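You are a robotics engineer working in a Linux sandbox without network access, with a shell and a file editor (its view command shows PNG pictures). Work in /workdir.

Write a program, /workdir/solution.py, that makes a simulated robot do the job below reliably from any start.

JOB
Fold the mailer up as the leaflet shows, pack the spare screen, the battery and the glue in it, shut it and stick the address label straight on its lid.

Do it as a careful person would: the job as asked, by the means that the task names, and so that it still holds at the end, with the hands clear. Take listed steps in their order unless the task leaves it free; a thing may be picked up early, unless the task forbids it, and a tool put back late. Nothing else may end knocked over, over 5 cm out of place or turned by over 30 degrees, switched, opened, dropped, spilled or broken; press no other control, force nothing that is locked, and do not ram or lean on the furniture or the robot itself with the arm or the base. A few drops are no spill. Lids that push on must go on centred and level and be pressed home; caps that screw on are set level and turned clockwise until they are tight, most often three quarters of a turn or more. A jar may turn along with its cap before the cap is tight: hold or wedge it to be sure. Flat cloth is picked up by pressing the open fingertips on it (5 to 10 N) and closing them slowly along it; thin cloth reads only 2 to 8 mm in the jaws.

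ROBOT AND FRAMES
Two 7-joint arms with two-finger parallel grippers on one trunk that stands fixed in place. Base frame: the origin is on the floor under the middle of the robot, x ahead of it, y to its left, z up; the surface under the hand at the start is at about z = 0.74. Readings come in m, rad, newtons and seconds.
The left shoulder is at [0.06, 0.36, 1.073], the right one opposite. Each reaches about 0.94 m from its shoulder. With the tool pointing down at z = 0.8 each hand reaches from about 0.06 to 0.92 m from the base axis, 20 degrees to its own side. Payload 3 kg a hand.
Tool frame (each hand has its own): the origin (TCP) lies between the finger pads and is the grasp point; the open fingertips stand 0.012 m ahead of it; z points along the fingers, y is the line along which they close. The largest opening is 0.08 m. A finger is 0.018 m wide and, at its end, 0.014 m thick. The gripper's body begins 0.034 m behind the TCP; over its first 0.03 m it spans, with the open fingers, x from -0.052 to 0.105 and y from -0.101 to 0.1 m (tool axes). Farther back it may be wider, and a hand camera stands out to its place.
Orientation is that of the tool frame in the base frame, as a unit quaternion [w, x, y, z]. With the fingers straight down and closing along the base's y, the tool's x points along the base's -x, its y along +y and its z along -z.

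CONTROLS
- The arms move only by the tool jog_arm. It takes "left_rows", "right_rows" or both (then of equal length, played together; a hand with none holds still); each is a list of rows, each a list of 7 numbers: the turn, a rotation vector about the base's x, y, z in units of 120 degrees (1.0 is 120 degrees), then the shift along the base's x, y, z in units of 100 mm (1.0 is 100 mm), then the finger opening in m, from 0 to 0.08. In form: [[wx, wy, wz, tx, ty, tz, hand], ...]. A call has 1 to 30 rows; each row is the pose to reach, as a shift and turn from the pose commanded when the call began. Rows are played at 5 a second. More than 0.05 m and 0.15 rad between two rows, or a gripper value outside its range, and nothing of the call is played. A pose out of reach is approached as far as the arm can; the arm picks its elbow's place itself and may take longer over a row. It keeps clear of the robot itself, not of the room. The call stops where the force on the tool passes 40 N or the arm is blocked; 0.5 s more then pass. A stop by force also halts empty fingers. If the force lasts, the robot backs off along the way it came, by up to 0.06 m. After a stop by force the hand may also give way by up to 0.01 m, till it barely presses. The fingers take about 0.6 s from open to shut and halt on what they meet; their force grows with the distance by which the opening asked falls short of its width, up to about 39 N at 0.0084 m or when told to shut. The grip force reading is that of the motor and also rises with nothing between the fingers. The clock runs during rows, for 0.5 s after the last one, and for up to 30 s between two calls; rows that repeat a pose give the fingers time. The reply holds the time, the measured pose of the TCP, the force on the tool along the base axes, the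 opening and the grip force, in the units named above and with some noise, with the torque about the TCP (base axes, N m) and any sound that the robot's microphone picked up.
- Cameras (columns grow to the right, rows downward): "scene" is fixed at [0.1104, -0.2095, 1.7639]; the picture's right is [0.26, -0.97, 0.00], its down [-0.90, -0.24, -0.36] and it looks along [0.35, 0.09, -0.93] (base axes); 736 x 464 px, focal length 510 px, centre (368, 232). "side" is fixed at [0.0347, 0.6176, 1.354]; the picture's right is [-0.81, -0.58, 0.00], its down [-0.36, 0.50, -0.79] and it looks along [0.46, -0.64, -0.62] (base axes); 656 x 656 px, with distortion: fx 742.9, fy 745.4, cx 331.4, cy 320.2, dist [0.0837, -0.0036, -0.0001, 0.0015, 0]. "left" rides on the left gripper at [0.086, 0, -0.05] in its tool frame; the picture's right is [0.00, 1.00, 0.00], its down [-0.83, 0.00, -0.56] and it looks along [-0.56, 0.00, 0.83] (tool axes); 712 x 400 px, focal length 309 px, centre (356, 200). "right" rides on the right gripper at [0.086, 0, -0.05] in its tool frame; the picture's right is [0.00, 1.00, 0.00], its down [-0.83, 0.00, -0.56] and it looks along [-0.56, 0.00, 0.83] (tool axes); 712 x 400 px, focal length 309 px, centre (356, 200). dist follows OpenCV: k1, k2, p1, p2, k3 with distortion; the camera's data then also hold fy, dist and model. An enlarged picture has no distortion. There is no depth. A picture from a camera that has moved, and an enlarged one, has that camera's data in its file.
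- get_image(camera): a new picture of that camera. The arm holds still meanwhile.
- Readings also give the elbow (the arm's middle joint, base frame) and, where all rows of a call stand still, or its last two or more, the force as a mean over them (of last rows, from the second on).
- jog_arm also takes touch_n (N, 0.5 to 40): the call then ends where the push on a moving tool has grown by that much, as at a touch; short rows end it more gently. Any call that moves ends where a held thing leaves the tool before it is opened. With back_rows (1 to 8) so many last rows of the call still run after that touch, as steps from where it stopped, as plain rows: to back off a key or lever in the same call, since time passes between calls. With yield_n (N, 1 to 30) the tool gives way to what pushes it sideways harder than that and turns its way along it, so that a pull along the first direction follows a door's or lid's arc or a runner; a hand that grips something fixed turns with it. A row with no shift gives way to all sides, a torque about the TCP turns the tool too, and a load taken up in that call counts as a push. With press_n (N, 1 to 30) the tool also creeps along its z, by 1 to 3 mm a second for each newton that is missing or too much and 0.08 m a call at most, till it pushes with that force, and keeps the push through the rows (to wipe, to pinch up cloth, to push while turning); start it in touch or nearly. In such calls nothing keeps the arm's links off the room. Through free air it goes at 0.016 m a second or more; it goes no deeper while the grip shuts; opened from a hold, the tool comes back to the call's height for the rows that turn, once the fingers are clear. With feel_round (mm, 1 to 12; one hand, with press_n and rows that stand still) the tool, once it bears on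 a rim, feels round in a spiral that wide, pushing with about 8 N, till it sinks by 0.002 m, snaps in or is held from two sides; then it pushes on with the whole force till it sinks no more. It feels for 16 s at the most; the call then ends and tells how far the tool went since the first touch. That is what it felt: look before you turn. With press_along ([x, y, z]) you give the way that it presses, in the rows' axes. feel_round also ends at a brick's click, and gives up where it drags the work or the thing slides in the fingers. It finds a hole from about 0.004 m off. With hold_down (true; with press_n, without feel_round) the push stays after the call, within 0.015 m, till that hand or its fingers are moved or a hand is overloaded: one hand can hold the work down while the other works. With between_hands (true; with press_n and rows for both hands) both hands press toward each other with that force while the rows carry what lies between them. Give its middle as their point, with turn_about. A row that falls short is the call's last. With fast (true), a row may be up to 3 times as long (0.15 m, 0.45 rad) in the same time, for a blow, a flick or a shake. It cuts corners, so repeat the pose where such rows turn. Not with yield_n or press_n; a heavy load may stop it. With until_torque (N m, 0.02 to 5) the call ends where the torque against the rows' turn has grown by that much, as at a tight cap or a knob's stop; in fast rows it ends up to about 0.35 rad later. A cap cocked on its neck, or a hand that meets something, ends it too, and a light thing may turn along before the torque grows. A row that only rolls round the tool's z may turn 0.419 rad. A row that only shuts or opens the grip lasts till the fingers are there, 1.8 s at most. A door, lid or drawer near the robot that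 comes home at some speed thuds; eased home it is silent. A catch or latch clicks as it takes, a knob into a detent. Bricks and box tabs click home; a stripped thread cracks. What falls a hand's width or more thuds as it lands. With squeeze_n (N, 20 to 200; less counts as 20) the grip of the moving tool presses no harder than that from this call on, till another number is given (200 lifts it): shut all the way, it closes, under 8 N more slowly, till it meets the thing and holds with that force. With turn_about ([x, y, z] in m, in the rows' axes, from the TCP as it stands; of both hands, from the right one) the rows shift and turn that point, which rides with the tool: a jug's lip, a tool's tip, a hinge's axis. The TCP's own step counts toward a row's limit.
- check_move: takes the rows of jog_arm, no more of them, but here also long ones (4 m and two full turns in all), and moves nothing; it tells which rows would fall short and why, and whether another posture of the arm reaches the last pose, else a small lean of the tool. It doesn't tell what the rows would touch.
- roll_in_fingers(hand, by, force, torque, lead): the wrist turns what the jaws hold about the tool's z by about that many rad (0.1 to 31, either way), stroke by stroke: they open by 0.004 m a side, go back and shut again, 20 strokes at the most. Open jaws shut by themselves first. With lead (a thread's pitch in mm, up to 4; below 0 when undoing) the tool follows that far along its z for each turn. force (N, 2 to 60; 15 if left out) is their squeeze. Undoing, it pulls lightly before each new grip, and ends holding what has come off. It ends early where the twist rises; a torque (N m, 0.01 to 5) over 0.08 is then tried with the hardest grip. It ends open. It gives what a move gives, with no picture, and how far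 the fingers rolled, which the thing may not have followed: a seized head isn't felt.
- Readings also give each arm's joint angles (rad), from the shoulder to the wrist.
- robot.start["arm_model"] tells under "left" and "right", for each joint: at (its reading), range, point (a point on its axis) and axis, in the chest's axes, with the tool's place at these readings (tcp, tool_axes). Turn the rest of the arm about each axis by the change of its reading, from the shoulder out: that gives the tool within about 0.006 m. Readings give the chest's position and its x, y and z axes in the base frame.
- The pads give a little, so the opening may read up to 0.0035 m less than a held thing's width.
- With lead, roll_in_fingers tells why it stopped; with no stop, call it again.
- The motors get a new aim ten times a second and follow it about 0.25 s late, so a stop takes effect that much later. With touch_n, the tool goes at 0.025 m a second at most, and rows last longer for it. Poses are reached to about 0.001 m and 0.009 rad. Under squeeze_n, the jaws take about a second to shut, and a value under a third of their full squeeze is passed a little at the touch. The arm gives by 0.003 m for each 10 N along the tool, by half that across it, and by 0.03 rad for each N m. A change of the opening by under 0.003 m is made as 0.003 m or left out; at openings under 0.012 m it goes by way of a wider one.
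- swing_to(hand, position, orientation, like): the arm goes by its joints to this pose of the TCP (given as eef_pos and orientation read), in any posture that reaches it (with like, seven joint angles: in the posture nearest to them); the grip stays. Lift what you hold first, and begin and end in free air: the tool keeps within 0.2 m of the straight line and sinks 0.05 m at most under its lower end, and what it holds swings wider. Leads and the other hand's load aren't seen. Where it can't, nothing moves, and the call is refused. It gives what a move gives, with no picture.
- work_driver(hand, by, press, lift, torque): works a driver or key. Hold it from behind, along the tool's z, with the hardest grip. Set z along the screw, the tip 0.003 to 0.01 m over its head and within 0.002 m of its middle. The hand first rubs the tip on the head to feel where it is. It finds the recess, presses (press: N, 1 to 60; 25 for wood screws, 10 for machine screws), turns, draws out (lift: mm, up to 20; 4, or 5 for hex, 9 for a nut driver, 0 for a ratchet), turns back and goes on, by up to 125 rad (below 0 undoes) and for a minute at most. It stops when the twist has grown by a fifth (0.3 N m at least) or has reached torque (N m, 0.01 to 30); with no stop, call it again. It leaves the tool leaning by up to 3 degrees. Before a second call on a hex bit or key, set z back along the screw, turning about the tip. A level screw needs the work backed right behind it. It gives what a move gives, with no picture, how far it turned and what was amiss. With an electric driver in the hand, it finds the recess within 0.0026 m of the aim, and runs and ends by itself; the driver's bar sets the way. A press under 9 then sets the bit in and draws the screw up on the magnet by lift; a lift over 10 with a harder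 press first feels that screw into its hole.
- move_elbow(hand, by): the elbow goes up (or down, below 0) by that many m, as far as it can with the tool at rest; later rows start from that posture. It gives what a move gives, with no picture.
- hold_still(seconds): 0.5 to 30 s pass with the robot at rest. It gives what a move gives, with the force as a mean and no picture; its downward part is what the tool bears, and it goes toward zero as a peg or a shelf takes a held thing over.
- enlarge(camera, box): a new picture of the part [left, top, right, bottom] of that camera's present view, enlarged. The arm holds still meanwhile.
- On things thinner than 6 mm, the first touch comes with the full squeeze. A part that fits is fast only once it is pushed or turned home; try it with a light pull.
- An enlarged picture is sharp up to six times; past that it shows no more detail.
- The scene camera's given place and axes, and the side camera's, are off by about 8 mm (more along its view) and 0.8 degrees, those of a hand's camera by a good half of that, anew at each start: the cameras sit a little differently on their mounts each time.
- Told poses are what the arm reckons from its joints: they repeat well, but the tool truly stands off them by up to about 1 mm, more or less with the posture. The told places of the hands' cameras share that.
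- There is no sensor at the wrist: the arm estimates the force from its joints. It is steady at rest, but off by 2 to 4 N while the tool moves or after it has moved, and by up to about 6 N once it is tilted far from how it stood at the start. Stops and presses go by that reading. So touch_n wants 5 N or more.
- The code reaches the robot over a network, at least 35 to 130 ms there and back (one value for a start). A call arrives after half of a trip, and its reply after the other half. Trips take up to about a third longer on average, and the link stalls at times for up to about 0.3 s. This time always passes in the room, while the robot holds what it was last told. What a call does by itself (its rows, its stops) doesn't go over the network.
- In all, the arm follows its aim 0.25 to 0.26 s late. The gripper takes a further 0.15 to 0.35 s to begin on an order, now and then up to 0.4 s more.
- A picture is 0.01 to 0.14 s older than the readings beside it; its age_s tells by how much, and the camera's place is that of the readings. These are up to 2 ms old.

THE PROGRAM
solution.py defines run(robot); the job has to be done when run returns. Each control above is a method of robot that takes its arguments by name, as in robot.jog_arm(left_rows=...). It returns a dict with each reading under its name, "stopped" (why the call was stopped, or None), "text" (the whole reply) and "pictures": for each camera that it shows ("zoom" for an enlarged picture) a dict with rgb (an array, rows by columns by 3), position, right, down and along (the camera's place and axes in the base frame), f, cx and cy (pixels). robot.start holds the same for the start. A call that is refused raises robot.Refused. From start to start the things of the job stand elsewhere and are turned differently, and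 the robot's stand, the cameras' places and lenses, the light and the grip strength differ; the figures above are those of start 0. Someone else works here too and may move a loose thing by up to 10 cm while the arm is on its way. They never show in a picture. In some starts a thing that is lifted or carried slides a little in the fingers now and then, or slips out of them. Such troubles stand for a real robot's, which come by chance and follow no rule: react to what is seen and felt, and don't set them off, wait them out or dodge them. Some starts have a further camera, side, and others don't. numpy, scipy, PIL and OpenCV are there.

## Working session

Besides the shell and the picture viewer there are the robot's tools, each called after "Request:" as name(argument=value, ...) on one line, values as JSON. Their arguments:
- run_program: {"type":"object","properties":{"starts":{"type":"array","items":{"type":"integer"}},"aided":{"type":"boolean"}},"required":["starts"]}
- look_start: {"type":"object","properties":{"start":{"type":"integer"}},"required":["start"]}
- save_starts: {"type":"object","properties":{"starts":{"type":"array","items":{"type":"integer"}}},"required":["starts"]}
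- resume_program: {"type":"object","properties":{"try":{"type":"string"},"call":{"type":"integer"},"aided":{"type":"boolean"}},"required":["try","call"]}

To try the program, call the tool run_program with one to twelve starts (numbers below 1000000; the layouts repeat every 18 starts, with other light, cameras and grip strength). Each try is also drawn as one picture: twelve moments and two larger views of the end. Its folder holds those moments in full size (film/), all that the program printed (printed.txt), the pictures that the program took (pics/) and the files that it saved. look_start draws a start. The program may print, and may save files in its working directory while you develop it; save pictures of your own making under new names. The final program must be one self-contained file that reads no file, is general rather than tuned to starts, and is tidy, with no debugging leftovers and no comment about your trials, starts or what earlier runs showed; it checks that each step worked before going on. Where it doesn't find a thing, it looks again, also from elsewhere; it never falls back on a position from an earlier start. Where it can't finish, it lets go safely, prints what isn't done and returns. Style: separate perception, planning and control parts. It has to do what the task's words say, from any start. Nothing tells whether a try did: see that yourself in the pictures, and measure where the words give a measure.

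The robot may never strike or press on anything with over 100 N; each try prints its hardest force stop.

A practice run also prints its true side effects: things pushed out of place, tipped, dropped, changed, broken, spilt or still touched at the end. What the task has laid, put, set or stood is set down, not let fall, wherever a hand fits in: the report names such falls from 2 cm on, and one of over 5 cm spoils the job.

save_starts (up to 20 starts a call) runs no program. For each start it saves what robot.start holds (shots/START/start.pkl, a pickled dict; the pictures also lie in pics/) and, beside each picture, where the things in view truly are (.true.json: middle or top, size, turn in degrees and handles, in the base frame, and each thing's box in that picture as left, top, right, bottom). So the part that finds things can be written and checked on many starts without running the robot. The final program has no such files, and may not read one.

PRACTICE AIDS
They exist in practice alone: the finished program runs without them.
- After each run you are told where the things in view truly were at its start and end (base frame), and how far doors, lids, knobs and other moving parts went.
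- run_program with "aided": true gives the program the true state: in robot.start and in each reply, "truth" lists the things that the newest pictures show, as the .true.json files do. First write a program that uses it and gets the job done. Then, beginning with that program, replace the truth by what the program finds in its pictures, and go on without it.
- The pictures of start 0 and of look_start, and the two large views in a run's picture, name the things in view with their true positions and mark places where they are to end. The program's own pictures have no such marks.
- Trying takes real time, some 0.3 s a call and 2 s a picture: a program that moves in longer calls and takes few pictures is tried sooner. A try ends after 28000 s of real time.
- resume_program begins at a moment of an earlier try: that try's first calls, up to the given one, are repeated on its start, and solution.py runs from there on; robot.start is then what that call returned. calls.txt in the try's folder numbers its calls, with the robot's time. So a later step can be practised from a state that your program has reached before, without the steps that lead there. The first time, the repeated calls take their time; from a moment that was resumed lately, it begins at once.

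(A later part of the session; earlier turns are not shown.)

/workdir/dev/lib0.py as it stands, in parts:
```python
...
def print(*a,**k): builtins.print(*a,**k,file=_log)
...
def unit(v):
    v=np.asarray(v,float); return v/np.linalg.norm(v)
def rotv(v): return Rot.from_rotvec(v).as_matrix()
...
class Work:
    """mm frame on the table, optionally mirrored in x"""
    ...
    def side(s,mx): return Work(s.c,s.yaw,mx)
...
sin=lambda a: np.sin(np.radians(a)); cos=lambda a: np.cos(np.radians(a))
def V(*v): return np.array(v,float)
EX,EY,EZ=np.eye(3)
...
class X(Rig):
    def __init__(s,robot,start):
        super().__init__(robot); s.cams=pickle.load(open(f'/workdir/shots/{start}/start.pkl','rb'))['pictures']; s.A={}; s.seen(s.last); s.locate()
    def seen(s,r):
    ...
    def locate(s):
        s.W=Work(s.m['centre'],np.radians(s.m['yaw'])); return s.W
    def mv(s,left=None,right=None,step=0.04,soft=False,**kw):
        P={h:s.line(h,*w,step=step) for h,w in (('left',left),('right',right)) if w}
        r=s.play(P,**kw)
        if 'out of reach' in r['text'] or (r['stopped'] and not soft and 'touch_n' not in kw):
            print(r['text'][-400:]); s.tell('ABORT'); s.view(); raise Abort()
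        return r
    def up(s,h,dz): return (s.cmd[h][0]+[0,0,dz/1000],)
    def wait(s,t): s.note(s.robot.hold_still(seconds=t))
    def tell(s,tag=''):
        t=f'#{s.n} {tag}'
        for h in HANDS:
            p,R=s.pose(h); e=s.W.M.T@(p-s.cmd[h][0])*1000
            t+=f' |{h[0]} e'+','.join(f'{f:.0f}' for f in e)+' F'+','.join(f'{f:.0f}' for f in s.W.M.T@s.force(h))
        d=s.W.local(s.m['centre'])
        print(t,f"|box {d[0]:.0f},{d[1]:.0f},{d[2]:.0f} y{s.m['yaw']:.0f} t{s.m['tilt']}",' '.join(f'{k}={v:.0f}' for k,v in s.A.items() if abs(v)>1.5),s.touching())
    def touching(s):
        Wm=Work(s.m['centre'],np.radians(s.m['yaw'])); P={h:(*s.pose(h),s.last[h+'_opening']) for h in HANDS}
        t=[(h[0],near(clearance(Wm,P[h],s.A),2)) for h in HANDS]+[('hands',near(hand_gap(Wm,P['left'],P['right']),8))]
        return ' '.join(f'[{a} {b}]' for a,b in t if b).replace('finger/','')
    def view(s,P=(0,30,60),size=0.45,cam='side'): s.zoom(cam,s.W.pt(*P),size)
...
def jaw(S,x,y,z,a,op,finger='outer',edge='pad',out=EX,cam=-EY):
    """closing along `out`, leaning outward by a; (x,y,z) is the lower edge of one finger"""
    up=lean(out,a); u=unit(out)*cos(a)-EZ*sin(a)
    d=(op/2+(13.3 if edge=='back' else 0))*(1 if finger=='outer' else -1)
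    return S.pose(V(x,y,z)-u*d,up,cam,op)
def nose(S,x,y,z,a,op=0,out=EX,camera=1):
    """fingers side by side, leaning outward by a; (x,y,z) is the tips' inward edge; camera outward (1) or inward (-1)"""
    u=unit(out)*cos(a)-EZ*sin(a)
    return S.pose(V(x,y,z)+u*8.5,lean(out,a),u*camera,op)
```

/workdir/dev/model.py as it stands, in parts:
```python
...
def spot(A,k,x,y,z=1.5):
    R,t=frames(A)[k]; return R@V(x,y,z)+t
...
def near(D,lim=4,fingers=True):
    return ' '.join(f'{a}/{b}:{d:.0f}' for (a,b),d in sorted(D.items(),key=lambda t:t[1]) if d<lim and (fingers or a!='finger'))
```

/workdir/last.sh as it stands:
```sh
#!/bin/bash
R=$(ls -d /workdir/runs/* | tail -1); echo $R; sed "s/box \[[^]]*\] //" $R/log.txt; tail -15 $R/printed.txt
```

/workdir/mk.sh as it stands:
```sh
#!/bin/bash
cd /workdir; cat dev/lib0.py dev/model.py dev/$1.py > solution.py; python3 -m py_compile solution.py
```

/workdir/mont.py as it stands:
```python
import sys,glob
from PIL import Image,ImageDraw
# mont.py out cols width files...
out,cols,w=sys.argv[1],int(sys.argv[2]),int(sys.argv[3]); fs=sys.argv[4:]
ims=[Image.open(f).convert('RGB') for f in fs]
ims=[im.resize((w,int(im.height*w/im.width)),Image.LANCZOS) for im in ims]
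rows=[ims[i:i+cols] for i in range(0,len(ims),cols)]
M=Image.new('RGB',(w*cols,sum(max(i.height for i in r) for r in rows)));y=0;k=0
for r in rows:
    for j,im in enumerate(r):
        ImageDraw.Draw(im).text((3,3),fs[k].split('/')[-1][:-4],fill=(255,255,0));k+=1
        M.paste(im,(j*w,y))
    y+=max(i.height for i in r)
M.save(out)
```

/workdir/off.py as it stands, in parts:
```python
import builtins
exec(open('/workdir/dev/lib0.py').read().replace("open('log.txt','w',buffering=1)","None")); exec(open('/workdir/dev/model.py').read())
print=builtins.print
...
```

```bash
cd /workdir; ./last.sh | grep -v '^     >' | cut -c1-110
```

```text
/workdir/runs/043_start14
#5 (6, 0, '') |l e0,-1,0 F-1,1,1 |r e1,0,6 F4,-7,15 |box 0,0,2 y-86 t0  [r table:0]
STOP 8 stopped in row 7 (right hand): the force on the tool passed its limit at 40 N (the readings are from af
#8 (6, 1, 'stopped in row 7 (') |l e0,-1,0 F0,0,0 |r e0,0,0 F-0,-1,1 |box 0,0,2 y-86 t0  [r table:0]
STOP 10 stopped in row 3 (right hand): the force on the tool passed its limit at 40 N (the readings are from a
STOP 11 stopped in row 4 (right hand): the force on the tool passed its limit at 40 N (the readings are from a
#11 (6, 3, 'stopped in row 4 (') |l e0,-0,0 F-1,-1,0 |r e0,0,0 F1,1,1 |box 0,0,2 y-86 t0  [r table:0]
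#14 (7, 0, '') |l e0,-1,0 F-2,-1,1 |r e0,-0,7 F4,-10,19 |box 0,0,2 y-86 t0  [r table:0]
STOP 16 stopped in row 3 (right hand): the force on the tool passed its limit at 40 N (the readings are from a
STOP 17 stopped in row 6 (right hand): the force on the tool passed its limit at 40 N (the readings are from a
#17 (7, 1, 'stopped in row 6 (') |l e0,-0,0 F-2,-0,3 |r e0,0,0 F1,-1,2 |box 0,0,2 y-86 t0  [r table:0]
STOP 20 stopped in row 5 (right hand): the force on the tool passed its limit at 40 N (the readings are from a
#20 (7, 3, 'stopped in row 5 (') |l e0,-0,0 F-2,-0,2 |r e0,0,0 F2,-0,3 |box 0,0,2 y-86 t0  [r table:1]
STOP 22 stopped in row 3 (right hand): the force on the tool passed its limit at 40 N (the readings are from a
#23 (8, 0, '') |l e0,-1,0 F0,-0,2 |r e-1,-1,8 F4,-7,19 |box 0,0,2 y-86 t0  [r table:0]
STOP 26 stopped in row 6 (right hand): the force on the tool passed its limit at 40 N (the readings are from a
#26 (8, 1, 'stopped in row 6 (') |l e0,-0,0 F-0,0,1 |r e0,0,0 F1,1,3 |box 0,0,2 y-86 t0  [r table:0]
STOP 29 stopped in row 3 (right hand): the force on the tool passed its limit at 40 N (the readings are from a
#29 (8, 3, 'stopped in row 3 (') |l e0,-0,0 F-1,-0,2 |r e0,0,0 F3,-1,2 |box 0,0,2 y-86 t0  [r table:0]
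#32 (9, 0, '') |l e0,-1,0 F-1,0,2 |r e0,-0,9 F6,-11,23 |box 0,0,2 y-86 t0  [r table:0]
STOP 35 stopped in row 7 (right hand): the force on the tool passed its limit at 40 N (the readings are from a
#35 (9, 1, 'stopped in row 7 (') |l e0,-0,0 F-1,-1,2 |r e0,0,0 F1,-1,1 |box 0,0,2 y-86 t0  [r table:1]
STOP 37 stopped in row 3 (right hand): the force on the tool passed its limit at 40 N (the readings are from a
STOP 38 stopped in row 3 (right hand): the force on the tool passed its limit at 40 N (the readings are from a
#38 (9, 3, 'stopped in row 3 (') |l e0,-0,0 F-1,-1,1 |r e0,0,0 F-0,-4,5 |box 0,0,2 y-86 t0  [r table:0]
#41 (11, 0, '') |l e0,-1,0 F-1,-1,1 |r e0,-1,11 F4,-12,29 |box 0,0,2 y-86 t0  [r table:0]
STOP 44 stopped in row 5 (right hand): the force on the tool passed its limit at 41 N (the readings are from a
#44 (11, 1, 'stopped in row 5 (') |l e0,-0,0 F-0,-1,1 |r e0,0,0 F1,-1,3 |box 0,0,2 y-86 t0  [r table:0]
STOP 47 stopped in row 3 (right hand): the force on the tool passed its limit at 44 N (the readings are from a
#47 (11, 3, 'stopped in row 3 (') |l e0,-1,1 F-0,-2,1 |r e0,0,0 F3,-11,21 |box 0,0,2 y-86 t0  [r table:0]
```

```bash
cd /workdir; cat > dev/y1.py <<'EOF'
def main(robot):
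    g=X(robot,14); W=g.W; X0=25
    Fr=lambda y,z,a=2.5,op=80,x=X0: jaw(W,x,y,z,a,op,out=-EY,cam=EX)
    Tu=lambda y,z,a=2.5,op=80,x=X0: jaw(W,x,y,z,a,op,out=EY,cam=-EX)
    g.mv(left=[g.up('left',60)],right=[g.up('right',60)])
    g.mv(right=[Fr(-125,130,20)]); g.mv(left=[Tu(280,130,15)])
    g.mv(left=[Tu(275,8),Tu(270,0.5),Tu(268,-2)],right=[Fr(-121,8)],step=0.02); g.tell('ready')
    g.mv(right=[Fr(-117.5,0.7),Fr(-104,0.7)],step=0.003); g.tell('preload')
    tilt=lambda z: np.degrees(np.arcsin((3.5-z)/(80 if z<3.5 else 93)))
    def af(t,pre):
        z=0.5+(64-pre)*sin(t); return Fr(-49-(64-pre)*cos(t),z,tilt(z))
    for ts in ((3,7,11,16,21),(26,31,36),(41,46,52)):
        g.mv(right=[af(t,9) for t in ts]); g.tell(ts)
    g.mv(right=[af(*q) for q in ((45,2),(33,-3),(20,-6),(8,-8))],step=0.02); g.tell('released')
    W=g.locate()
    hold=lambda z: nose(W,-35,13,z+8.5,30,60,out=EY)
    push=lambda y,z,a=30: nose(W,40,y,z,a,30,out=-EY)
    g.mv(left=[Tu(270,30),Tu(280,80)],right=[Fr(-135,60),push(-125,50)]); g.mv(left=[hold(80),hold(8)]); g.mv(right=[push(-120,11)]); g.mv(left=[hold(-5)],step=0.004); g.tell('hold')
    def arc(th,r=52): return push(*spot({'F':th},'F',0,-49-r,0)[1:])
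    t0=g.A['F']
    for a,b in ((t0-6,50),(50,90),(90,120),(120,139)):
        g.mv(right=[arc(t) for t in np.arange(a,b,7)]+[arc(b)],step=0.02); g.tell(b)
    g.wait(15)
    g.mv(right=[arc(t) for t in np.arange(132,60,-7)]); g.tell('released')
    g.mv(right=[g.up('right',60)],left=[g.up('left',90)]); g.tell('done'); g.view((0,70,40),0.55)
EOF
./mk.sh y1
```

```text
(no output)
```

Request:
resume_program(try="030_start14", call=12, aided=true)

```text
start 14: the program ran to its end; ended at 32 s after 8 calls; force stops 0; side effects: order mailer is still touched; order mailer front is still touched; order mailer flap is still touched; picture: runs/044_start14/film.png
truly, at the start (base frame, m): mailer middle [0.449, 0.106, 0.741], turned -86.0 degrees; spare screen middle [0.583, 0.398, 0.748], turned -55.0 degrees; mailer inside top [0.453, 0.106, 0.743], turned -86.0 degrees; battery middle [0.48, 0.523, 0.748], turned -6.0 degrees; glue middle [0.7, 0.265, 0.749], turned -145.0 degrees; address label middle [0.588, -0.326, 0.815], turned -82.0 degrees; mailer left inner wall middle [0.435, 0.297, 0.741], turned to -0.0 degrees (shut 90.0, open 0.0); label feeder middle [0.628, -0.32, 0.777], turned -82.0 degrees; mailer right lid wing middle [0.616, 0.017, 0.741], turned to 0.0 degrees (shut 90.0, open 0.0); mailer left wall top middle [0.437, 0.262, 0.741], turned to -0.0 degrees (shut 90.0, open 0.0); mailer right back ear middle [0.536, 0.005, 0.741], turned to 0.0 degrees (shut 90.0, open 0.0); mailer left outer wall middle [0.44, 0.226, 0.741], turned to -0.0 degrees (shut 90.0, open 0.0); mailer right inner wall middle [0.463, -0.086, 0.741], turned to -0.0 degrees (shut 90.0, open 0.0); mailer left back ear middle [0.521, 0.217, 0.741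], turned to 0.0 degrees (shut 90.0, open 0.0); mailer right wall top middle [0.46, -0.051, 0.741], turned to -0.0 degrees (shut 90.0, open 0.0); mailer right outer wall middle [0.457, -0.015, 0.741], turned to -0.0 degrees (shut 90.0, open 0.0)
truly, at the end (base frame, m): mailer middle [0.457, 0.074, 0.741], turned -86.0 degrees; spare screen middle [0.583, 0.398, 0.748], turned -55.0 degrees; mailer inside top [0.461, 0.074, 0.743], turned -86.0 degrees; battery middle [0.48, 0.523, 0.748], turned -6.0 degrees; glue middle [0.7, 0.265, 0.749], turned -145.0 degrees; address label middle [0.588, -0.326, 0.815], turned -82.0 degrees; mailer tuck flap middle [0.694, 0.091, 0.742], turned to -0.0 degrees (shut 90.0, open 0.0); mailer front wall middle [0.378, 0.068, 0.754], turned to 22.0 degrees (shut 90.0, open 0.0); mailer lid middle [0.618, 0.085, 0.742], turned to 0.1 degrees (shut 90.0, open 0.0); mailer right front ear middle [0.387, -0.038, 0.753], turned to 0.2 degrees (shut 90.0, open 0.0); mailer right lid wing middle [0.624, -0.015, 0.742], turned to 0.0 degrees (shut 90.0, open 0.0); mailer right outer wall middle [0.465, -0.047, 0.742], turned to 0.0 degrees (shut 90.0, open 0.0); mailer left front ear middle [0.372, 0.175, 0.753], turned to 0.0 degrees (shut 90.0, open 0.0); mailer left lid wing middle [0.61, 0.186, 0.742], turned to 0.1 degrees (shut 90.0, open 0.0); mailer back wall middle [0.538, 0.08, 0.742], turned to 0.0 degrees (shut 90.0, open 0.0); mailer right wall top middle [0.468, -0.083, 0.742], turned to 0.0 degrees (shut 90.0, open 0.0)
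truly, parts that move: mailer left inner wall turns from 90 (shut) to 0 (open) degrees: -0 at the start, -0 to -0 on the way, -0 at the end; mailer right lid wing turns from 90 (shut) to 0 (open) degrees: 0 at the start, 0 to 0 on the way, 0 at the end; mailer left wall top turns from 90 (shut) to 0 (open) degrees: -0 at the start, -0 to -0 on the way, 0 at the end; mailer right back ear turns from 90 (shut) to 0 (open) degrees: 0 at the start, 0 to 0.2 on the way, 0.2 at the end; mailer left outer wall turns from 90 (shut) to 0 (open) degrees: -0 at the start, -0 to -0 on the way, 0 at the end; mailer right inner wall turns from 90 (shut) to 0 (open) degrees: -0 at the start, -0 to -0 on the way, -0 at the end; mailer left back ear turns from 90 (shut) to 0 (open) degrees: 0 at the start, 0 to 0.2 on the way, 0.2 at the end; mailer right wall top turns from 90 (shut) to 0 (open) degrees: -0 at the start, -0 to -0 on the way, 0 at the end
```

```bash
cd /workdir; ./last.sh
```

```text
/workdir/runs/044_start14
#4 ready |l e0,1,2 F-2,-0,5 |r e0,-0,0 F-0,-0,0 |box 0,0,2 y-86 t0  [l T:0 table:0 LID:1]
#5 preload |l e-0,4,2 F0,11,1 |r e-0,-4,-0 F-1,-10,1 |box -1,5,2 y-86 t0  [l T:-2 LID:0 table:0] [r F:-1 table:-0 base:1]
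#6 (3, 7, 11, 16, 21) |l e-1,5,3 F-0,12,1 |r e-0,-5,0 F-1,-13,3 |box -2,6,2 y-86 t1 F=16 [l T:-2 LID:-1 table:1] [r F:0 base:1]
 [0.22, 0.663, 0.588, 2.152, -0.342, 0.634, -0.607]
right_elbow: [0.2931, -0.2612, 1.2802]
right hand out of reach, approached as far as the arm can: row 3 (row 3: the arm would meet the other arm; short by 0.006 m and 0.087 rad)
right joints allow a turn about the tool's z of: [3.142, 0.0]
chest position: [-0.0002, 0.0, 1.073]
chest axes: [[1.0, 0.0, 0.0001], [0.0, 1.0, 0.0], [-0.0001, 0.0, 1.0]]
#7 ABORT |l e-1,5,3 F0,12,0 |r e-1,-10,-4 F2,-14,4 |box -2,6,2 y-86 t0 F=22 [l T:-2 table:0 LID:1] [r F:-1 base:1]
```

```bash
cd /workdir; cat > dev/y0.py <<'EOF'
def main(robot):
    g=X(robot,14); W=g.W; Y=25
    def both(W,f,**k): g.mv(left=f(W.side(-1)),right=f(W.side(1)),**k)
    g.mv(left=[g.up('left',60)],right=[g.up('right',60)])
    both(W,lambda S:[jaw(S,235,Y,120,2.5,80),jaw(S,231,Y,8,2.5,80)])
    both(W,lambda S:[jaw(S,229,Y,1,2.5,80),jaw(S,220.5,Y,1,2.5,80)],step=0.003); g.tell('grip')
    c1=V(0.425,0.012,0.74); y1=np.radians(-60); Ws=[Work(W.c+(c1-W.c)*t,W.yaw+(y1-W.yaw)*t) for t in (1-np.cos(np.linspace(0,np.pi,14)[1:]))/2]
    g.mv(left=[jaw(w.side(-1),220.5,Y,1,2.5,80) for w in Ws],right=[jaw(w,220.5,Y,1,2.5,80) for w in Ws]); g.W=Ws[-1]; g.tell('moved')
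    both(Ws[-1],lambda S:[jaw(S,228,Y,2,2.5,80),jaw(S,228,Y,130,2.5,80)]); g.tell('done')
EOF
./mk.sh y0
```

```text
(no output)
```

Request:
resume_program(try="030_start14", call=12, aided=true)

```text
start 14: the program ran to its end; ended at 27 s after 5 calls; force stops 0; side effects: none; picture: runs/045_start14/film.png
truly, at the start (base frame, m): mailer middle [0.449, 0.106, 0.741], turned -86.0 degrees; spare screen middle [0.583, 0.398, 0.748], turned -55.0 degrees; mailer inside top [0.453, 0.106, 0.743], turned -86.0 degrees; battery middle [0.48, 0.523, 0.748], turned -6.0 degrees; glue middle [0.7, 0.265, 0.749], turned -145.0 degrees; address label middle [0.588, -0.326, 0.815], turned -82.0 degrees; mailer left inner wall middle [0.435, 0.297, 0.741], turned to -0.0 degrees (shut 90.0, open 0.0); label feeder middle [0.628, -0.32, 0.777], turned -82.0 degrees; mailer right lid wing middle [0.616, 0.017, 0.741], turned to 0.0 degrees (shut 90.0, open 0.0); mailer left wall top middle [0.437, 0.262, 0.741], turned to -0.0 degrees (shut 90.0, open 0.0); mailer right back ear middle [0.536, 0.005, 0.741], turned to 0.0 degrees (shut 90.0, open 0.0); mailer left outer wall middle [0.44, 0.226, 0.741], turned to -0.0 degrees (shut 90.0, open 0.0); mailer right inner wall middle [0.463, -0.086, 0.741], turned to -0.0 degrees (shut 90.0, open 0.0); mailer left back ear middle [0.521, 0.217, 0.741], turned to 0.0 degrees (shut 90.0, open 0.0); mailer right wall top middle [0.46, -0.051, 0.741], turned to -0.0 degrees (shut 90.0, open 0.0); mailer right outer wall middle [0.457, -0.015, 0.741], turned to -0.0 degrees (shut 90.0, open 0.0)
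truly, at the end (base frame, m): mailer middle [0.425, 0.012, 0.742], turned -60.0 degrees; spare screen middle [0.583, 0.398, 0.748], turned -55.0 degrees; mailer inside top [0.428, 0.014, 0.743], turned -60.0 degrees; battery middle [0.48, 0.523, 0.748], turned -6.0 degrees; glue middle [0.7, 0.265, 0.749], turned -145.0 degrees; address label middle [0.588, -0.326, 0.815], turned -82.0 degrees; mailer left inner wall middle [0.33, 0.178, 0.742], turned to -0.4 degrees (shut 90.0, open 0.0); mailer right inner wall middle [0.52, -0.154, 0.742], turned to -0.0 degrees (shut 90.0, open 0.0); mailer left wall top middle [0.347, 0.148, 0.742], turned to -0.3 degrees (shut 90.0, open 0.0); mailer right wall top middle [0.503, -0.124, 0.742], turned to 0.0 degrees (shut 90.0, open 0.0); mailer left outer wall middle [0.365, 0.117, 0.742], turned to 0.4 degrees (shut 90.0, open 0.0); mailer right outer wall middle [0.485, -0.093, 0.742], turned to 0.2 degrees (shut 90.0, open 0.0); mailer right back ear middle [0.547, -0.04, 0.742], turned to 0.2 degrees (shut 90.0, open 0.0); mailer left back ear middle [0.441, 0.144, 0.742], turned to 0.2 degrees (shut 90.0, open 0.0); mailer left front ear middle [0.303, 0.065, 0.742], turned to 0.0 degrees (shut 90.0, open 0.0); mailer right front ear middle [0.409, -0.12, 0.742], turned to 0.2 degrees (shut 90.0, open 0.0)
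truly, parts that move: mailer left inner wall turns from 90 (shut) to 0 (open) degrees: -0 at the start, -0.4 to -0 on the way, -0.4 at the end; mailer right lid wing turns from 90 (shut) to 0 (open) degrees: 0 at the start, 0 to 0 on the way, 0 at the end; mailer left wall top turns from 90 (shut) to 0 (open) degrees: -0 at the start, -0.3 to -0 on the way, -0.3 at the end; mailer right back ear turns from 90 (shut) to 0 (open) degrees: 0 at the start, 0 to 0.2 on the way, 0.2 at the end; mailer left outer wall turns from 90 (shut) to 0 (open) degrees: -0 at the start, -0 to 0.4 on the way, 0.4 at the end; mailer right inner wall turns from 90 (shut) to 0 (open) degrees: -0 at the start, -0 to -0 on the way, -0 at the end; mailer left back ear turns from 90 (shut) to 0 (open) degrees: 0 at the start, 0 to 0.2 on the way, 0.2 at the end; mailer right wall top turns from 90 (shut) to 0 (open) degrees: -0 at the start, -0 to -0 on the way, 0 at the end
```

```bash
cd /workdir; ./last.sh; tail -1 $(ls -d runs/* | tail -1)/calls.txt
```

```text
/workdir/runs/045_start14
#3 grip |l e-2,-0,0 F-6,-1,1 |r e3,0,-0 F5,-2,1 |box 1,-0,2 y-86 t0  [l Liw:-1 table:1 Low:2] [r Riw:-2 table:1 Row:1]
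#4 moved |l e-2,-1,-1 F-7,-1,1 |r e2,0,0 F8,-1,0 |box -0,0,2 y-60 t0  [l Liw:-1 table:0 Low:0] [r Riw:-1 table:1 Row:1]
#5 done |l e-0,-0,-0 F-1,-2,-0 |r e0,-0,-0 F0,-0,-0 |box -0,0,2 y-60 t0  
17 27.3 s jog_arm
```

```bash
cd /workdir; sed -i "s/    g.mv(left=\[g.up('left',60)\],right=\[g.up('right',60)\])\$//; s/X0=25/X0=25/; s/af(t,9)/af(t,12)/; s/Fr(-104,0.7)/Fr(-101,0.7)/" dev/y1.py; ./mk.sh y1
```

```text
(no output)
```

Request:
resume_program(try="045_start14", call=17, aided=true)

```text
start 14: the program ran to its end; ended at 42 s after 8 calls; force stops 0; side effects: order mailer is still touched; order mailer front is still touched; order mailer lid is still touched; order mailer flap is still touched; picture: runs/046_start14/film.png
truly, at the start (base frame, m): mailer middle [0.449, 0.106, 0.741], turned -86.0 degrees; spare screen middle [0.583, 0.398, 0.748], turned -55.0 degrees; mailer inside top [0.453, 0.106, 0.743], turned -86.0 degrees; battery middle [0.48, 0.523, 0.748], turned -6.0 degrees; glue middle [0.7, 0.265, 0.749], turned -145.0 degrees; address label middle [0.588, -0.326, 0.815], turned -82.0 degrees; mailer left inner wall middle [0.435, 0.297, 0.741], turned to -0.0 degrees (shut 90.0, open 0.0); label feeder middle [0.628, -0.32, 0.777], turned -82.0 degrees; mailer right lid wing middle [0.616, 0.017, 0.741], turned to 0.0 degrees (shut 90.0, open 0.0); mailer left wall top middle [0.437, 0.262, 0.741], turned to -0.0 degrees (shut 90.0, open 0.0); mailer right back ear middle [0.536, 0.005, 0.741], turned to 0.0 degrees (shut 90.0, open 0.0); mailer left outer wall middle [0.44, 0.226, 0.741], turned to -0.0 degrees (shut 90.0, open 0.0); mailer right inner wall middle [0.463, -0.086, 0.741], turned to -0.0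 degrees (shut 90.0, open 0.0); mailer left back ear middle [0.521, 0.217, 0.741], turned to 0.0 degrees (shut 90.0, open 0.0); mailer right wall top middle [0.46, -0.051, 0.741], turned to -0.0 degrees (shut 90.0, open 0.0); mailer right outer wall middle [0.457, -0.015, 0.741], turned to -0.0 degrees (shut 90.0, open 0.0)
truly, at the end (base frame, m): mailer middle [0.432, 0.017, 0.741], turned -60.0 degrees; spare screen middle [0.583, 0.398, 0.748], turned -55.0 degrees; mailer inside top [0.436, 0.019, 0.743], turned -60.0 degrees; battery middle [0.48, 0.523, 0.748], turned -6.0 degrees; glue middle [0.7, 0.265, 0.749], turned -145.0 degrees; address label middle [0.588, -0.326, 0.815], turned -82.0 degrees; mailer tuck flap middle [0.638, 0.136, 0.742], turned to 0.3 degrees (shut 90.0, open 0.0); mailer front wall middle [0.365, -0.022, 0.757], turned to 28.6 degrees (shut 90.0, open 0.0); mailer lid middle [0.572, 0.098, 0.741], turned to -0.0 degrees (shut 90.0, open 0.0); mailer right front ear middle [0.42, -0.113, 0.756], turned to 0.2 degrees (shut 90.0, open 0.0); mailer right lid wing middle [0.622, 0.01, 0.742], turned to 0.0 degrees (shut 90.0, open 0.0); mailer right outer wall middle [0.493, -0.088, 0.742], turned to 0.1 degrees (shut 90.0, open 0.0); mailer left front ear middle [0.313, 0.071, 0.756], turned to 0.0 degrees (shut 90.0, open 0.0); mailer left lid wing middle [0.521, 0.184, 0.742], turned to 0.1 degrees (shut 90.0, open 0.0); mailer back wall middle [0.503, 0.058, 0.741], turned to -0.0 degrees (shut 90.0, open 0.0); mailer right wall top middle [0.511, -0.119, 0.742], turned to 0.0 degrees (shut 90.0, open 0.0)
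truly, parts that move: mailer left inner wall turns from 90 (shut) to 0 (open) degrees: -0 at the start, -0.4 to -0 on the way, -0.4 at the end; mailer right lid wing turns from 90 (shut) to 0 (open) degrees: 0 at the start, 0 to 0 on the way, 0 at the end; mailer left wall top turns from 90 (shut) to 0 (open) degrees: -0 at the start, -0.3 to -0 on the way, -0.3 at the end; mailer right back ear turns from 90 (shut) to 0 (open) degrees: 0 at the start, 0 to 0.2 on the way, 0.2 at the end; mailer left outer wall turns from 90 (shut) to 0 (open) degrees: -0 at the start, -0 to 0.4 on the way, 0.4 at the end; mailer right inner wall turns from 90 (shut) to 0 (open) degrees: -0 at the start, -0 to -0 on the way, -0 at the end; mailer left back ear turns from 90 (shut) to 0 (open) degrees: 0 at the start, 0 to 0.2 on the way, 0.2 at the end; mailer right wall top turns from 90 (shut) to 0 (open) degrees: -0 at the start, -0 to -0 on the way, 0 at the end
```

```bash
cd /workdir; ./last.sh; tail -1 $(ls -d runs/* | tail -1)/calls.txt
```

```text
/workdir/runs/046_start14
#3 ready |l e0,1,2 F-3,0,6 |r e-0,-0,0 F-0,-1,1 |box 0,0,2 y-60 t0  [l table:-0 T:0 LID:0]
#4 preload |l e-0,6,2 F-1,12,3 |r e-1,-5,-0 F0,-15,2 |box -0,7,1 y-60 t0  [l T:-2 LID:0 table:0] [r F:-1 table:0 base:0]
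#5 (3, 7, 11, 16, 21) |l e-0,7,2 F-1,15,3 |r e-0,-5,-0 F2,-14,3 |box -1,9,2 y-60 t0 F=16 [l T:-2 LID:0 table:1] [r F:-1 base:0]
#6 (26, 31, 36) |l e-1,7,2 F-1,15,2 |r e-0,-6,1 F-0,-19,8 |box -1,9,1 y-60 t0 F=29 [l T:-2 LID:0 table:1] [r F:-1 base:0]
[0.033, 0.609, 0.674, 2.26, -0.478, 0.77, -1.021]
right_elbow: [0.292, -0.3011, 1.2951]
right hand out of reach, approached as far as the arm can: row 1 (row 1: the arm would meet the other arm; short by 0.003 m and 0.035 rad)
right joints allow a turn about the tool's z of: [4.189, -2.967]
chest position: [-0.0003, 0.0, 1.073]
chest axes: [[1.0, 0.0, 0.0001], [0.0, 1.0, 0.0], [-0.0001, 0.0, 1.0]]
#7 ABORT |l e-1,7,2 F-1,15,2 |r e-0,-16,-5 F-1,-18,8 |box -1,9,1 y-60 t0 F=29 [l T:-2 LID:0 table:1] [r F:-1 base:0]
25 41.9 s enlarge
```

```bash
cd /workdir; R=runs/046_start14; python3 mont.py pics/m.png 2 700 $(ls $R/film/*.png | tail -1) $R/pics/*zoom.png; python3 - <<'EOF'
import pickle,numpy as np
s=pickle.load(open('/workdir/shots/14/start.pkl','rb'))
for h in ('left','right'):
    m=s['arm_model'][h]
    print(h,{k:v for k,v in m.items() if k!='joints'} if isinstance(m,dict) else '')
    for j in m['joints']: print('  ',j)
EOF
```

```text
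left {'at': [-0.23265, -0.32184, 0.04398, 2.4953, 0.0171, 0.96813, -0.20106], 'range': [[-2.86234, 2.86234], [-1.72788, 1.72788], [-2.86234, 2.86234], [0.10472, 3.03687], [-2.86234, 2.86234], [-0.57596, 3.12414], [-3.64774, 2.07694]], 'point': [[0.06, 0.36, 0.0], [0.06, 0.36, 0.0], [-0.0373, 0.337, 0.2998], [0.0396, 0.3515, 0.3258], [0.3957, 0.4224, 0.1761], [0.3957, 0.4224, 0.1761], [0.482, 0.4399, 0.0691]], 'axis': [[0.0, 0.0, -1.0], [-0.2305, 0.9731, 0.0], [0.3078, 0.0729, -0.9486], [-0.1898, 0.9817, 0.0139], [-0.8072, -0.1641, 0.567], [-0.1993, 0.9799, -0.0002], [0.0002, 0.0002, 1.0]], 'slides': [False, False, False, False, False, False, False], 'tcp': [0.4819, 0.4399, -0.0309], 'tool_axes': [[-1.0, 0.0004, 0.0002], [0.0004, 1.0, -0.0002], [-0.0002, -0.0002, -1.0]]}Traceback (most recent call last):
  File "<stdin>", line 6, in <module>
KeyError: 'joints'
```

View /workdir/pics/m.png

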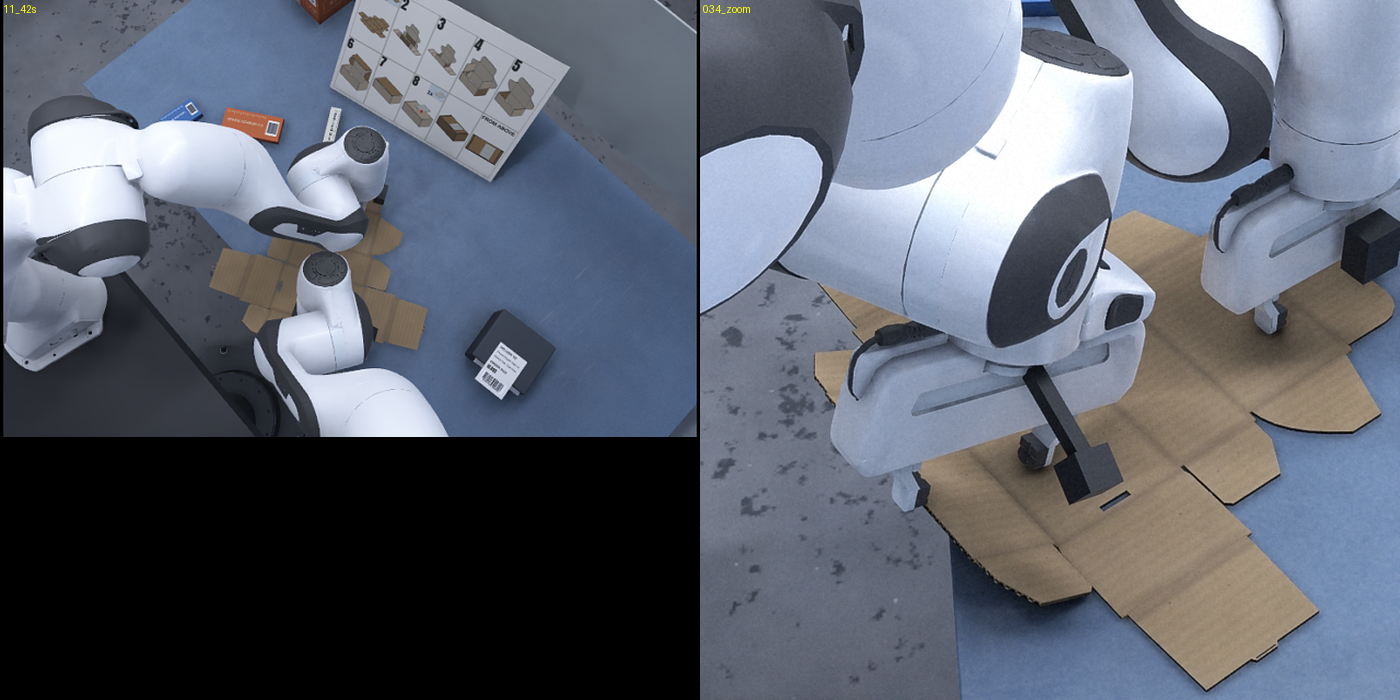

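```bash
cd /workdir; cat >> dev/model.py <<'EOF'
def arm_balls(model,q,side):
    R=np.eye(3); t=np.zeros(3); P=[]; Ax=[]
    for p,a,d in zip(np.array(model['point']),np.array(model['axis']),np.array(q)-model['at']):
        P.append(R@p+t); Ax.append(R@a); Rj=rotv(a*d); t=t+R@(p-Rj@p); R=R@Rj
    tcp=R@np.array(model['tcp'])+t; up=unit(P[6]-tcp); w=P[5]; f=Ax[4]*np.sign(Ax[4]@(P[3]-w)); s=-Ax[5]*side
    caps={'elbow':(P[3]-Ax[3]*0.06,P[3]+Ax[3]*0.06,0.06),'fore':(w+f*0.36,w+f*0.2,0.06),'blade':(w+f*0.2+s*0.06,w+s*0.085,0.042),
          'l6':(w+s*0.05,w-s*0.0,0.055),'l7':(tcp+up*0.11,tcp+up*0.25,0.047)}
    out={k:(np.linspace(a,b,9),r) for k,(a,b,r) in caps.items()}
    y=R@np.array(model['tool_axes'])[1]
    out['hand']=(np.linspace(tcp+up*0.07-y*0.075,tcp+up*0.07+y*0.075,9),0.03)
    return out
def arm_gap(models,r):
    a,b=(arm_balls(models[h],r[h+'_joint angles'],s) for h,s in (('left',1),('right',-1)))
    return {(i,j):1000*(np.linalg.norm(A[:,None]-B,axis=2).min()-ra-rb) for i,(A,ra) in a.items() for j,(B,rb) in b.items() if not i==j=='hand'}
EOF
python3 - <<'EOF'
s=open('/workdir/dev/lib0.py').read()
s=s.replace("s.cams=pickle.load(open(f'/workdir/shots/{start}/start.pkl','rb'))['pictures'];","s0=pickle.load(open(f'/workdir/shots/{start}/start.pkl','rb')); s.cams=s0['pictures']; s.arms=s0['arm_model'];")
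s=s.replace("P['right']),8))]","P['right']),8)),('arms',near(arm_gap(s.arms,s.last),45).split(' ')[0])]")
open('/workdir/dev/lib0.py','w').write(s)
s=open('/workdir/dev/y1.py').read()
s=s.replace("    g=X(robot,14); W=g.W; X0=25\n","""    g=X(robot,14); W=g.W; X0=25; Y=25
    def both(W,f,**k): g.mv(left=f(W.side(-1)),right=f(W.side(1)),**k)
    both(W,lambda S:[jaw(S,231,Y,8,2.5,80)])
    both(W,lambda S:[jaw(S,229,Y,1,2.5,80),jaw(S,220.5,Y,1,2.5,80)],step=0.003)
    c1=V(0.44,-0.035,0.74); y1=np.radians(-40); Ws=[Work(W.c+(c1-W.c)*t,W.yaw+(y1-W.yaw)*t) for t in (1-np.cos(np.linspace(0,np.pi,14)[1:]))/2]
    g.mv(left=[jaw(w.side(-1),220.5,Y,1,2.5,80) for w in Ws],right=[jaw(w,220.5,Y,1,2.5,80) for w in Ws]); W=g.W=Ws[-1]; g.tell('moved')
    both(W,lambda S:[jaw(S,228,Y,2,2.5,80),jaw(S,228,Y,130,2.5,80)])
""")
open('/workdir/dev/y1.py','w').write(s)
EOF
./mk.sh y1
```

```text
(no output)
```

Request:
resume_program(try="045_start14", call=17, aided=true)

```text
start 14: the program ran to its end; ended at 51 s after 12 calls; force stops 0; side effects: order mailer is still touched; order mailer front is still touched; order mailer lid is still touched; order mailer flap is still touched; picture: runs/047_start14/film.png
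truly, at the start (base frame, m): mailer middle [0.449, 0.106, 0.741], turned -86.0 degrees; spare screen middle [0.583, 0.398, 0.748], turned -55.0 degrees; mailer inside top [0.453, 0.106, 0.743], turned -86.0 degrees; battery middle [0.48, 0.523, 0.748], turned -6.0 degrees; glue middle [0.7, 0.265, 0.749], turned -145.0 degrees; address label middle [0.588, -0.326, 0.815], turned -82.0 degrees; mailer left inner wall middle [0.435, 0.297, 0.741], turned to -0.0 degrees (shut 90.0, open 0.0); label feeder middle [0.628, -0.32, 0.777], turned -82.0 degrees; mailer right lid wing middle [0.616, 0.017, 0.741], turned to 0.0 degrees (shut 90.0, open 0.0); mailer left wall top middle [0.437, 0.262, 0.741], turned to -0.0 degrees (shut 90.0, open 0.0); mailer right back ear middle [0.536, 0.005, 0.741], turned to 0.0 degrees (shut 90.0, open 0.0); mailer left outer wall middle [0.44, 0.226, 0.741], turned to -0.0 degrees (shut 90.0, open 0.0); mailer right inner wall middle [0.463, -0.086, 0.741], turned to -0.0 degrees (shut 90.0, open 0.0); mailer left back ear middle [0.521, 0.217, 0.741], turned to 0.0 degrees (shut 90.0, open 0.0); mailer right wall top middle [0.46, -0.051, 0.741], turned to -0.0 degrees (shut 90.0, open 0.0); mailer right outer wall middle [0.457, -0.015, 0.741], turned to -0.0 degrees (shut 90.0, open 0.0)
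truly, at the end (base frame, m): mailer middle [0.445, -0.028, 0.741], turned -40.0 degrees; spare screen middle [0.583, 0.398, 0.748], turned -55.0 degrees; mailer inside top [0.448, -0.025, 0.743], turned -40.0 degrees; battery middle [0.48, 0.523, 0.748], turned -6.0 degrees; glue middle [0.7, 0.265, 0.749], turned -145.0 degrees; address label middle [0.588, -0.326, 0.815], turned -82.0 degrees; mailer tuck flap middle [0.598, 0.155, 0.742], turned to 0.1 degrees (shut 90.0, open 0.0); mailer front wall middle [0.395, -0.087, 0.756], turned to 27.3 degrees (shut 90.0, open 0.0); mailer lid middle [0.549, 0.096, 0.741], turned to -0.0 degrees (shut 90.0, open 0.0); mailer right front ear middle [0.478, -0.155, 0.756], turned to 0.2 degrees (shut 90.0, open 0.0); mailer right lid wing middle [0.626, 0.031, 0.742], turned to 0.0 degrees (shut 90.0, open 0.0); mailer right outer wall middle [0.538, -0.105, 0.742], turned to 0.4 degrees (shut 90.0, open 0.0); mailer left front ear middle [0.315, -0.018, 0.756], turned to 0.0 degrees (shut 90.0, open 0.0); mailer left lid wing middle [0.471, 0.16, 0.742], turned to 0.1 degrees (shut 90.0, open 0.0); mailer back wall middle [0.498, 0.035, 0.741], turned to -0.0 degrees (shut 90.0, open 0.0); mailer right wall top middle [0.566, -0.128, 0.742], turned to 0.0 degrees (shut 90.0, open 0.0)
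truly, parts that move: mailer left inner wall turns from 90 (shut) to 0 (open) degrees: -0 at the start, -0.6 to -0 on the way, -0.4 at the end; mailer right lid wing turns from 90 (shut) to 0 (open) degrees: 0 at the start, 0 to 0 on the way, 0 at the end; mailer left wall top turns from 90 (shut) to 0 (open) degrees: -0 at the start, -0.4 to -0 on the way, -0.3 at the end; mailer right back ear turns from 90 (shut) to 0 (open) degrees: 0 at the start, 0 to 0.2 on the way, 0.2 at the end; mailer left outer wall turns from 90 (shut) to 0 (open) degrees: -0 at the start, -0 to 0.4 on the way, 0.4 at the end; mailer right inner wall turns from 90 (shut) to 0 (open) degrees: -0 at the start, -0 to -0 on the way, -0 at the end; mailer left back ear turns from 90 (shut) to 0 (open) degrees: 0 at the start, 0 to 0.2 on the way, 0.2 at the end; mailer right wall top turns from 90 (shut) to 0 (open) degrees: -0 at the start, -0 to -0 on the way, 0 at the end
```

```bash
cd /workdir; echo 'tail -1 $R/calls.txt' >> last.sh; ./last.sh
```

```text
/workdir/runs/047_start14
#3 moved |l e-2,0,-0 F-7,-0,0 |r e2,0,1 F7,-1,1 |box 0,0,2 y-40 t0  [l Liw:-1 Low:0 table:1] [r Riw:-1 table:2 Row:2]
#7 ready |l e1,1,2 F-3,2,7 |r e0,1,0 F2,1,0 |box 0,0,2 y-40 t0  [l table:0 LID:0 T:0]
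#8 preload |l e0,6,2 F-1,10,4 |r e0,-5,-0 F1,-13,3 |box -1,7,2 y-40 t0  [l T:-2 LID:-0 table:0] [r F:-1 base:0 table:1]
#9 (3, 7, 11, 16, 21) |l e0,7,2 F-0,12,3 |r e0,-5,-0 F-1,-17,4 |box -1,9,2 y-40 t0 F=16 [l T:-2 LID:-0 table:0] [r F:-1 base:1] [arms blade/l7:34]
#10 (26, 31, 36) |l e-0,8,2 F-0,14,2 |r e0,-6,-0 F1,-18,7 |box -1,9,1 y-40 t0 F=27 [l T:-2 LID:-0 table:0] [r F:-2 base:0] [arms blade/l7:2]
0.63, 0.447, 0.014, 2.325, -0.119, 0.667, -1.693]
right_elbow: [0.2299, -0.2352, 1.322]
right hand out of reach, approached as far as the arm can: row 1 (row 1: the arm would meet the other arm; short by 0.003 m and 0.035 rad)
right joints allow a turn about the tool's z of: [4.363, -2.269]
chest position: [-0.0004, 0.0, 1.073]
chest axes: [[1.0, 0.0, 0.0002], [0.0, 1.0, 0.0], [-0.0002, 0.0, 1.0]]
#11 ABORT |l e-0,8,2 F-0,14,3 |r e0,-16,-6 F1,-17,7 |box -1,9,1 y-40 t0 F=27 [l T:-2 LID:-0 table:0] [r F:-2 base:0] [arms blade/l7:2]
29 51.3 s enlarge
```

```bash
cd /workdir; cat > dev/y1.py <<'EOF'
def main(robot):
    g=X(robot,14); W=g.W; X0=25
    Fr=lambda y,z,a=2.5,op=80,x=X0: jaw(W,x,y,z,a,op,out=-EY,cam=EX)
    stop=lambda y,z: nose(W,0,y,z,0,60,out=EY,camera=-1)
    g.mv(left=[g.up('left',60)],right=[g.up('right',60)])
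    g.mv(right=[Fr(-125,130,20)]); g.mv(left=[stop(270,130)])
    g.mv(left=[stop(270,6)],right=[Fr(-121,8)]); g.mv(left=[stop(270,-4)],step=0.003); g.tell('ready')
    g.mv(right=[Fr(-117.5,0.7),Fr(-103,0.7)],step=0.003); g.tell('preload')
    tilt=lambda z: np.degrees(np.arcsin((3.5-z)/(80 if z<3.5 else 93)))
    def af(t,pre):
        z=0.5+(64-pre)*sin(t); return Fr(-49+3-(67-pre)*cos(t),z,tilt(z))
    for ts in ((3,7,11,16,21),(26,31,36),(41,46,52)):
        g.mv(right=[af(t,10) for t in ts]); g.tell(ts)
    g.mv(right=[af(*q) for q in ((45,2),(33,-3),(20,-6),(8,-8))],step=0.02); g.tell('released')
    W=g.locate()
    hold=lambda z: nose(W,-35,13,z+8.5,30,60,out=EY,camera=1)
    push=lambda y,z,a=30: nose(W,40,y,z,a,30,out=-EY)
    g.mv(left=[stop(270,80)],right=[Fr(-135,60),push(-125,50)]); g.mv(left=[jaw(W,-35,200,80,0,60,out=EY,cam=-EX),hold(80),hold(8)]); g.mv(right=[push(-120,11)]); g.mv(left=[hold(-5)],step=0.004); g.tell('hold')
    def arc(th,r=52): return push(*spot({'F':th},'F',0,-49-r,0)[1:])
    t0=g.A['F']
    for a,b in ((t0-6,50),(50,90),(90,120),(120,139)):
        g.mv(right=[arc(t) for t in np.arange(a,b,7)]+[arc(b)],step=0.02); g.tell(b)
    g.wait(15)
    g.mv(right=[arc(t) for t in np.arange(132,60,-7)]); g.tell('released')
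    g.mv(right=[g.up('right',60)],left=[g.up('left',90)]); g.tell('done'); g.view((0,70,40),0.55)
EOF
./mk.sh y1
```

```text
(no output)
```

Request:
resume_program(try="030_start14", call=12, aided=true)

```text
start 14: the program ran to its end; ended at 33 s after 10 calls; force stops 0; side effects: order mailer front is still touched; order mailer flap is still touched; picture: runs/048_start14/film.png
truly, at the start (base frame, m): mailer middle [0.449, 0.106, 0.741], turned -86.0 degrees; spare screen middle [0.583, 0.398, 0.748], turned -55.0 degrees; mailer inside top [0.453, 0.106, 0.743], turned -86.0 degrees; battery middle [0.48, 0.523, 0.748], turned -6.0 degrees; glue middle [0.7, 0.265, 0.749], turned -145.0 degrees; address label middle [0.588, -0.326, 0.815], turned -82.0 degrees; mailer left inner wall middle [0.435, 0.297, 0.741], turned to -0.0 degrees (shut 90.0, open 0.0); label feeder middle [0.628, -0.32, 0.777], turned -82.0 degrees; mailer right lid wing middle [0.616, 0.017, 0.741], turned to 0.0 degrees (shut 90.0, open 0.0); mailer left wall top middle [0.437, 0.262, 0.741], turned to -0.0 degrees (shut 90.0, open 0.0); mailer right back ear middle [0.536, 0.005, 0.741], turned to 0.0 degrees (shut 90.0, open 0.0); mailer left outer wall middle [0.44, 0.226, 0.741], turned to -0.0 degrees (shut 90.0, open 0.0); mailer right inner wall middle [0.463, -0.086, 0.741], turned to -0.0 degrees (shut 90.0, open 0.0); mailer left back ear middle [0.521, 0.217, 0.741], turned to 0.0 degrees (shut 90.0, open 0.0); mailer right wall top middle [0.46, -0.051, 0.741], turned to -0.0 degrees (shut 90.0, open 0.0); mailer right outer wall middle [0.457, -0.015, 0.741], turned to -0.0 degrees (shut 90.0, open 0.0)
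truly, at the end (base frame, m): mailer middle [0.459, 0.074, 0.741], turned -86.0 degrees; spare screen middle [0.583, 0.398, 0.748], turned -55.0 degrees; mailer inside top [0.463, 0.074, 0.743], turned -86.0 degrees; battery middle [0.48, 0.523, 0.748], turned -6.0 degrees; glue middle [0.7, 0.265, 0.749], turned -145.0 degrees; address label middle [0.588, -0.326, 0.815], turned -82.0 degrees; mailer front wall middle [0.384, 0.068, 0.761], turned to 36.9 degrees (shut 90.0, open 0.0); mailer tuck flap middle [0.696, 0.092, 0.742], turned to -0.0 degrees (shut 90.0, open 0.0); mailer right front ear middle [0.393, -0.038, 0.76], turned to 0.2 degrees (shut 90.0, open 0.0); mailer lid middle [0.62, 0.086, 0.742], turned to 0.0 degrees (shut 90.0, open 0.0); mailer right outer wall middle [0.468, -0.047, 0.742], turned to 0.0 degrees (shut 90.0, open 0.0); mailer left front ear middle [0.377, 0.174, 0.76], turned to 0.0 degrees (shut 90.0, open 0.0); mailer back wall middle [0.54, 0.08, 0.741], turned to -0.0 degrees (shut 90.0, open 0.0); mailer right wall top middle [0.47, -0.083, 0.742], turned to 0.0 degrees (shut 90.0, open 0.0); mailer right lid wing middle [0.627, -0.014, 0.742], turned to 0.0 degrees (shut 90.0, open 0.0); mailer left lid wing middle [0.611, 0.186, 0.742], turned to 0.1 degrees (shut 90.0, open 0.0)
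truly, parts that move: mailer left inner wall turns from 90 (shut) to 0 (open) degrees: -0 at the start, -0 to -0 on the way, -0 at the end; mailer right lid wing turns from 90 (shut) to 0 (open) degrees: 0 at the start, 0 to 0 on the way, 0 at the end; mailer left wall top turns from 90 (shut) to 0 (open) degrees: -0 at the start, -0 to -0 on the way, 0 at the end; mailer right back ear turns from 90 (shut) to 0 (open) degrees: 0 at the start, 0 to 0.2 on the way, 0.2 at the end; mailer left outer wall turns from 90 (shut) to 0 (open) degrees: -0 at the start, -0 to -0 on the way, 0 at the end; mailer right inner wall turns from 90 (shut) to 0 (open) degrees: -0 at the start, -0 to -0 on the way, -0 at the end; mailer left back ear turns from 90 (shut) to 0 (open) degrees: 0 at the start, 0 to 0.2 on the way, 0.2 at the end; mailer right wall top turns from 90 (shut) to 0 (open) degrees: -0 at the start, -0 to -0 on the way, 0 at the end
```

```bash
cd /workdir; ./last.sh
```

```text
/workdir/runs/048_start14
#5 ready |l e1,0,4 F0,-2,7 |r e-0,-0,0 F2,-0,2 |box 0,0,2 y-86 t0  [l table:0 T:1]
#6 preload |l e-1,4,4 F-2,8,5 |r e-0,-4,-0 F2,-11,3 |box -2,6,2 y-86 t0  [l T:-2 table:0] [r F:-1 table:-0 base:1]
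#7 (3, 7, 11, 16, 21) |l e-1,4,4 F-1,10,5 |r e-0,-5,-0 F0,-14,5 |box -2,7,2 y-86 t0 F=15 [l T:-2 table:0] [r F:-0 base:1]
#8 (26, 31, 36) |l e-2,5,4 F-2,11,4 |r e-0,-6,1 F1,-13,6 |box -2,7,1 y-86 t0 F=29 [l T:-2 table:0] [r F:-1 base:1] [arms blade/l7:12]
0.154, 0.73, 0.646, 2.035, -0.236, 0.833, -0.719]
right_elbow: [0.3091, -0.2709, 1.2641]
right hand out of reach, approached as far as the arm can: row 3 (row 3: the arm would meet the other arm; short by 0.006 m and 0.052 rad)
right joints allow a turn about the tool's z of: [1.92, -3.142]
chest position: [-0.0004, 0.0, 1.073]
chest axes: [[1.0, 0.0, 0.0002], [0.0, 1.0, 0.0], [-0.0002, 0.0, 1.0]]
#9 ABORT |l e-2,5,4 F-1,12,3 |r e-0,-11,-1 F2,-15,8 |box -1,8,1 y-86 t0 F=37 [l T:-3 table:0] [r F:-1 base:2] [arms blade/l7:-7]
22 33.1 s enlarge
```

```bash
cd /workdir; sed -i 's/,z,tilt(z))/,z,max(-14,tilt(z)))/' dev/y1.py; ./mk.sh y1
```

```text
(no output)
```

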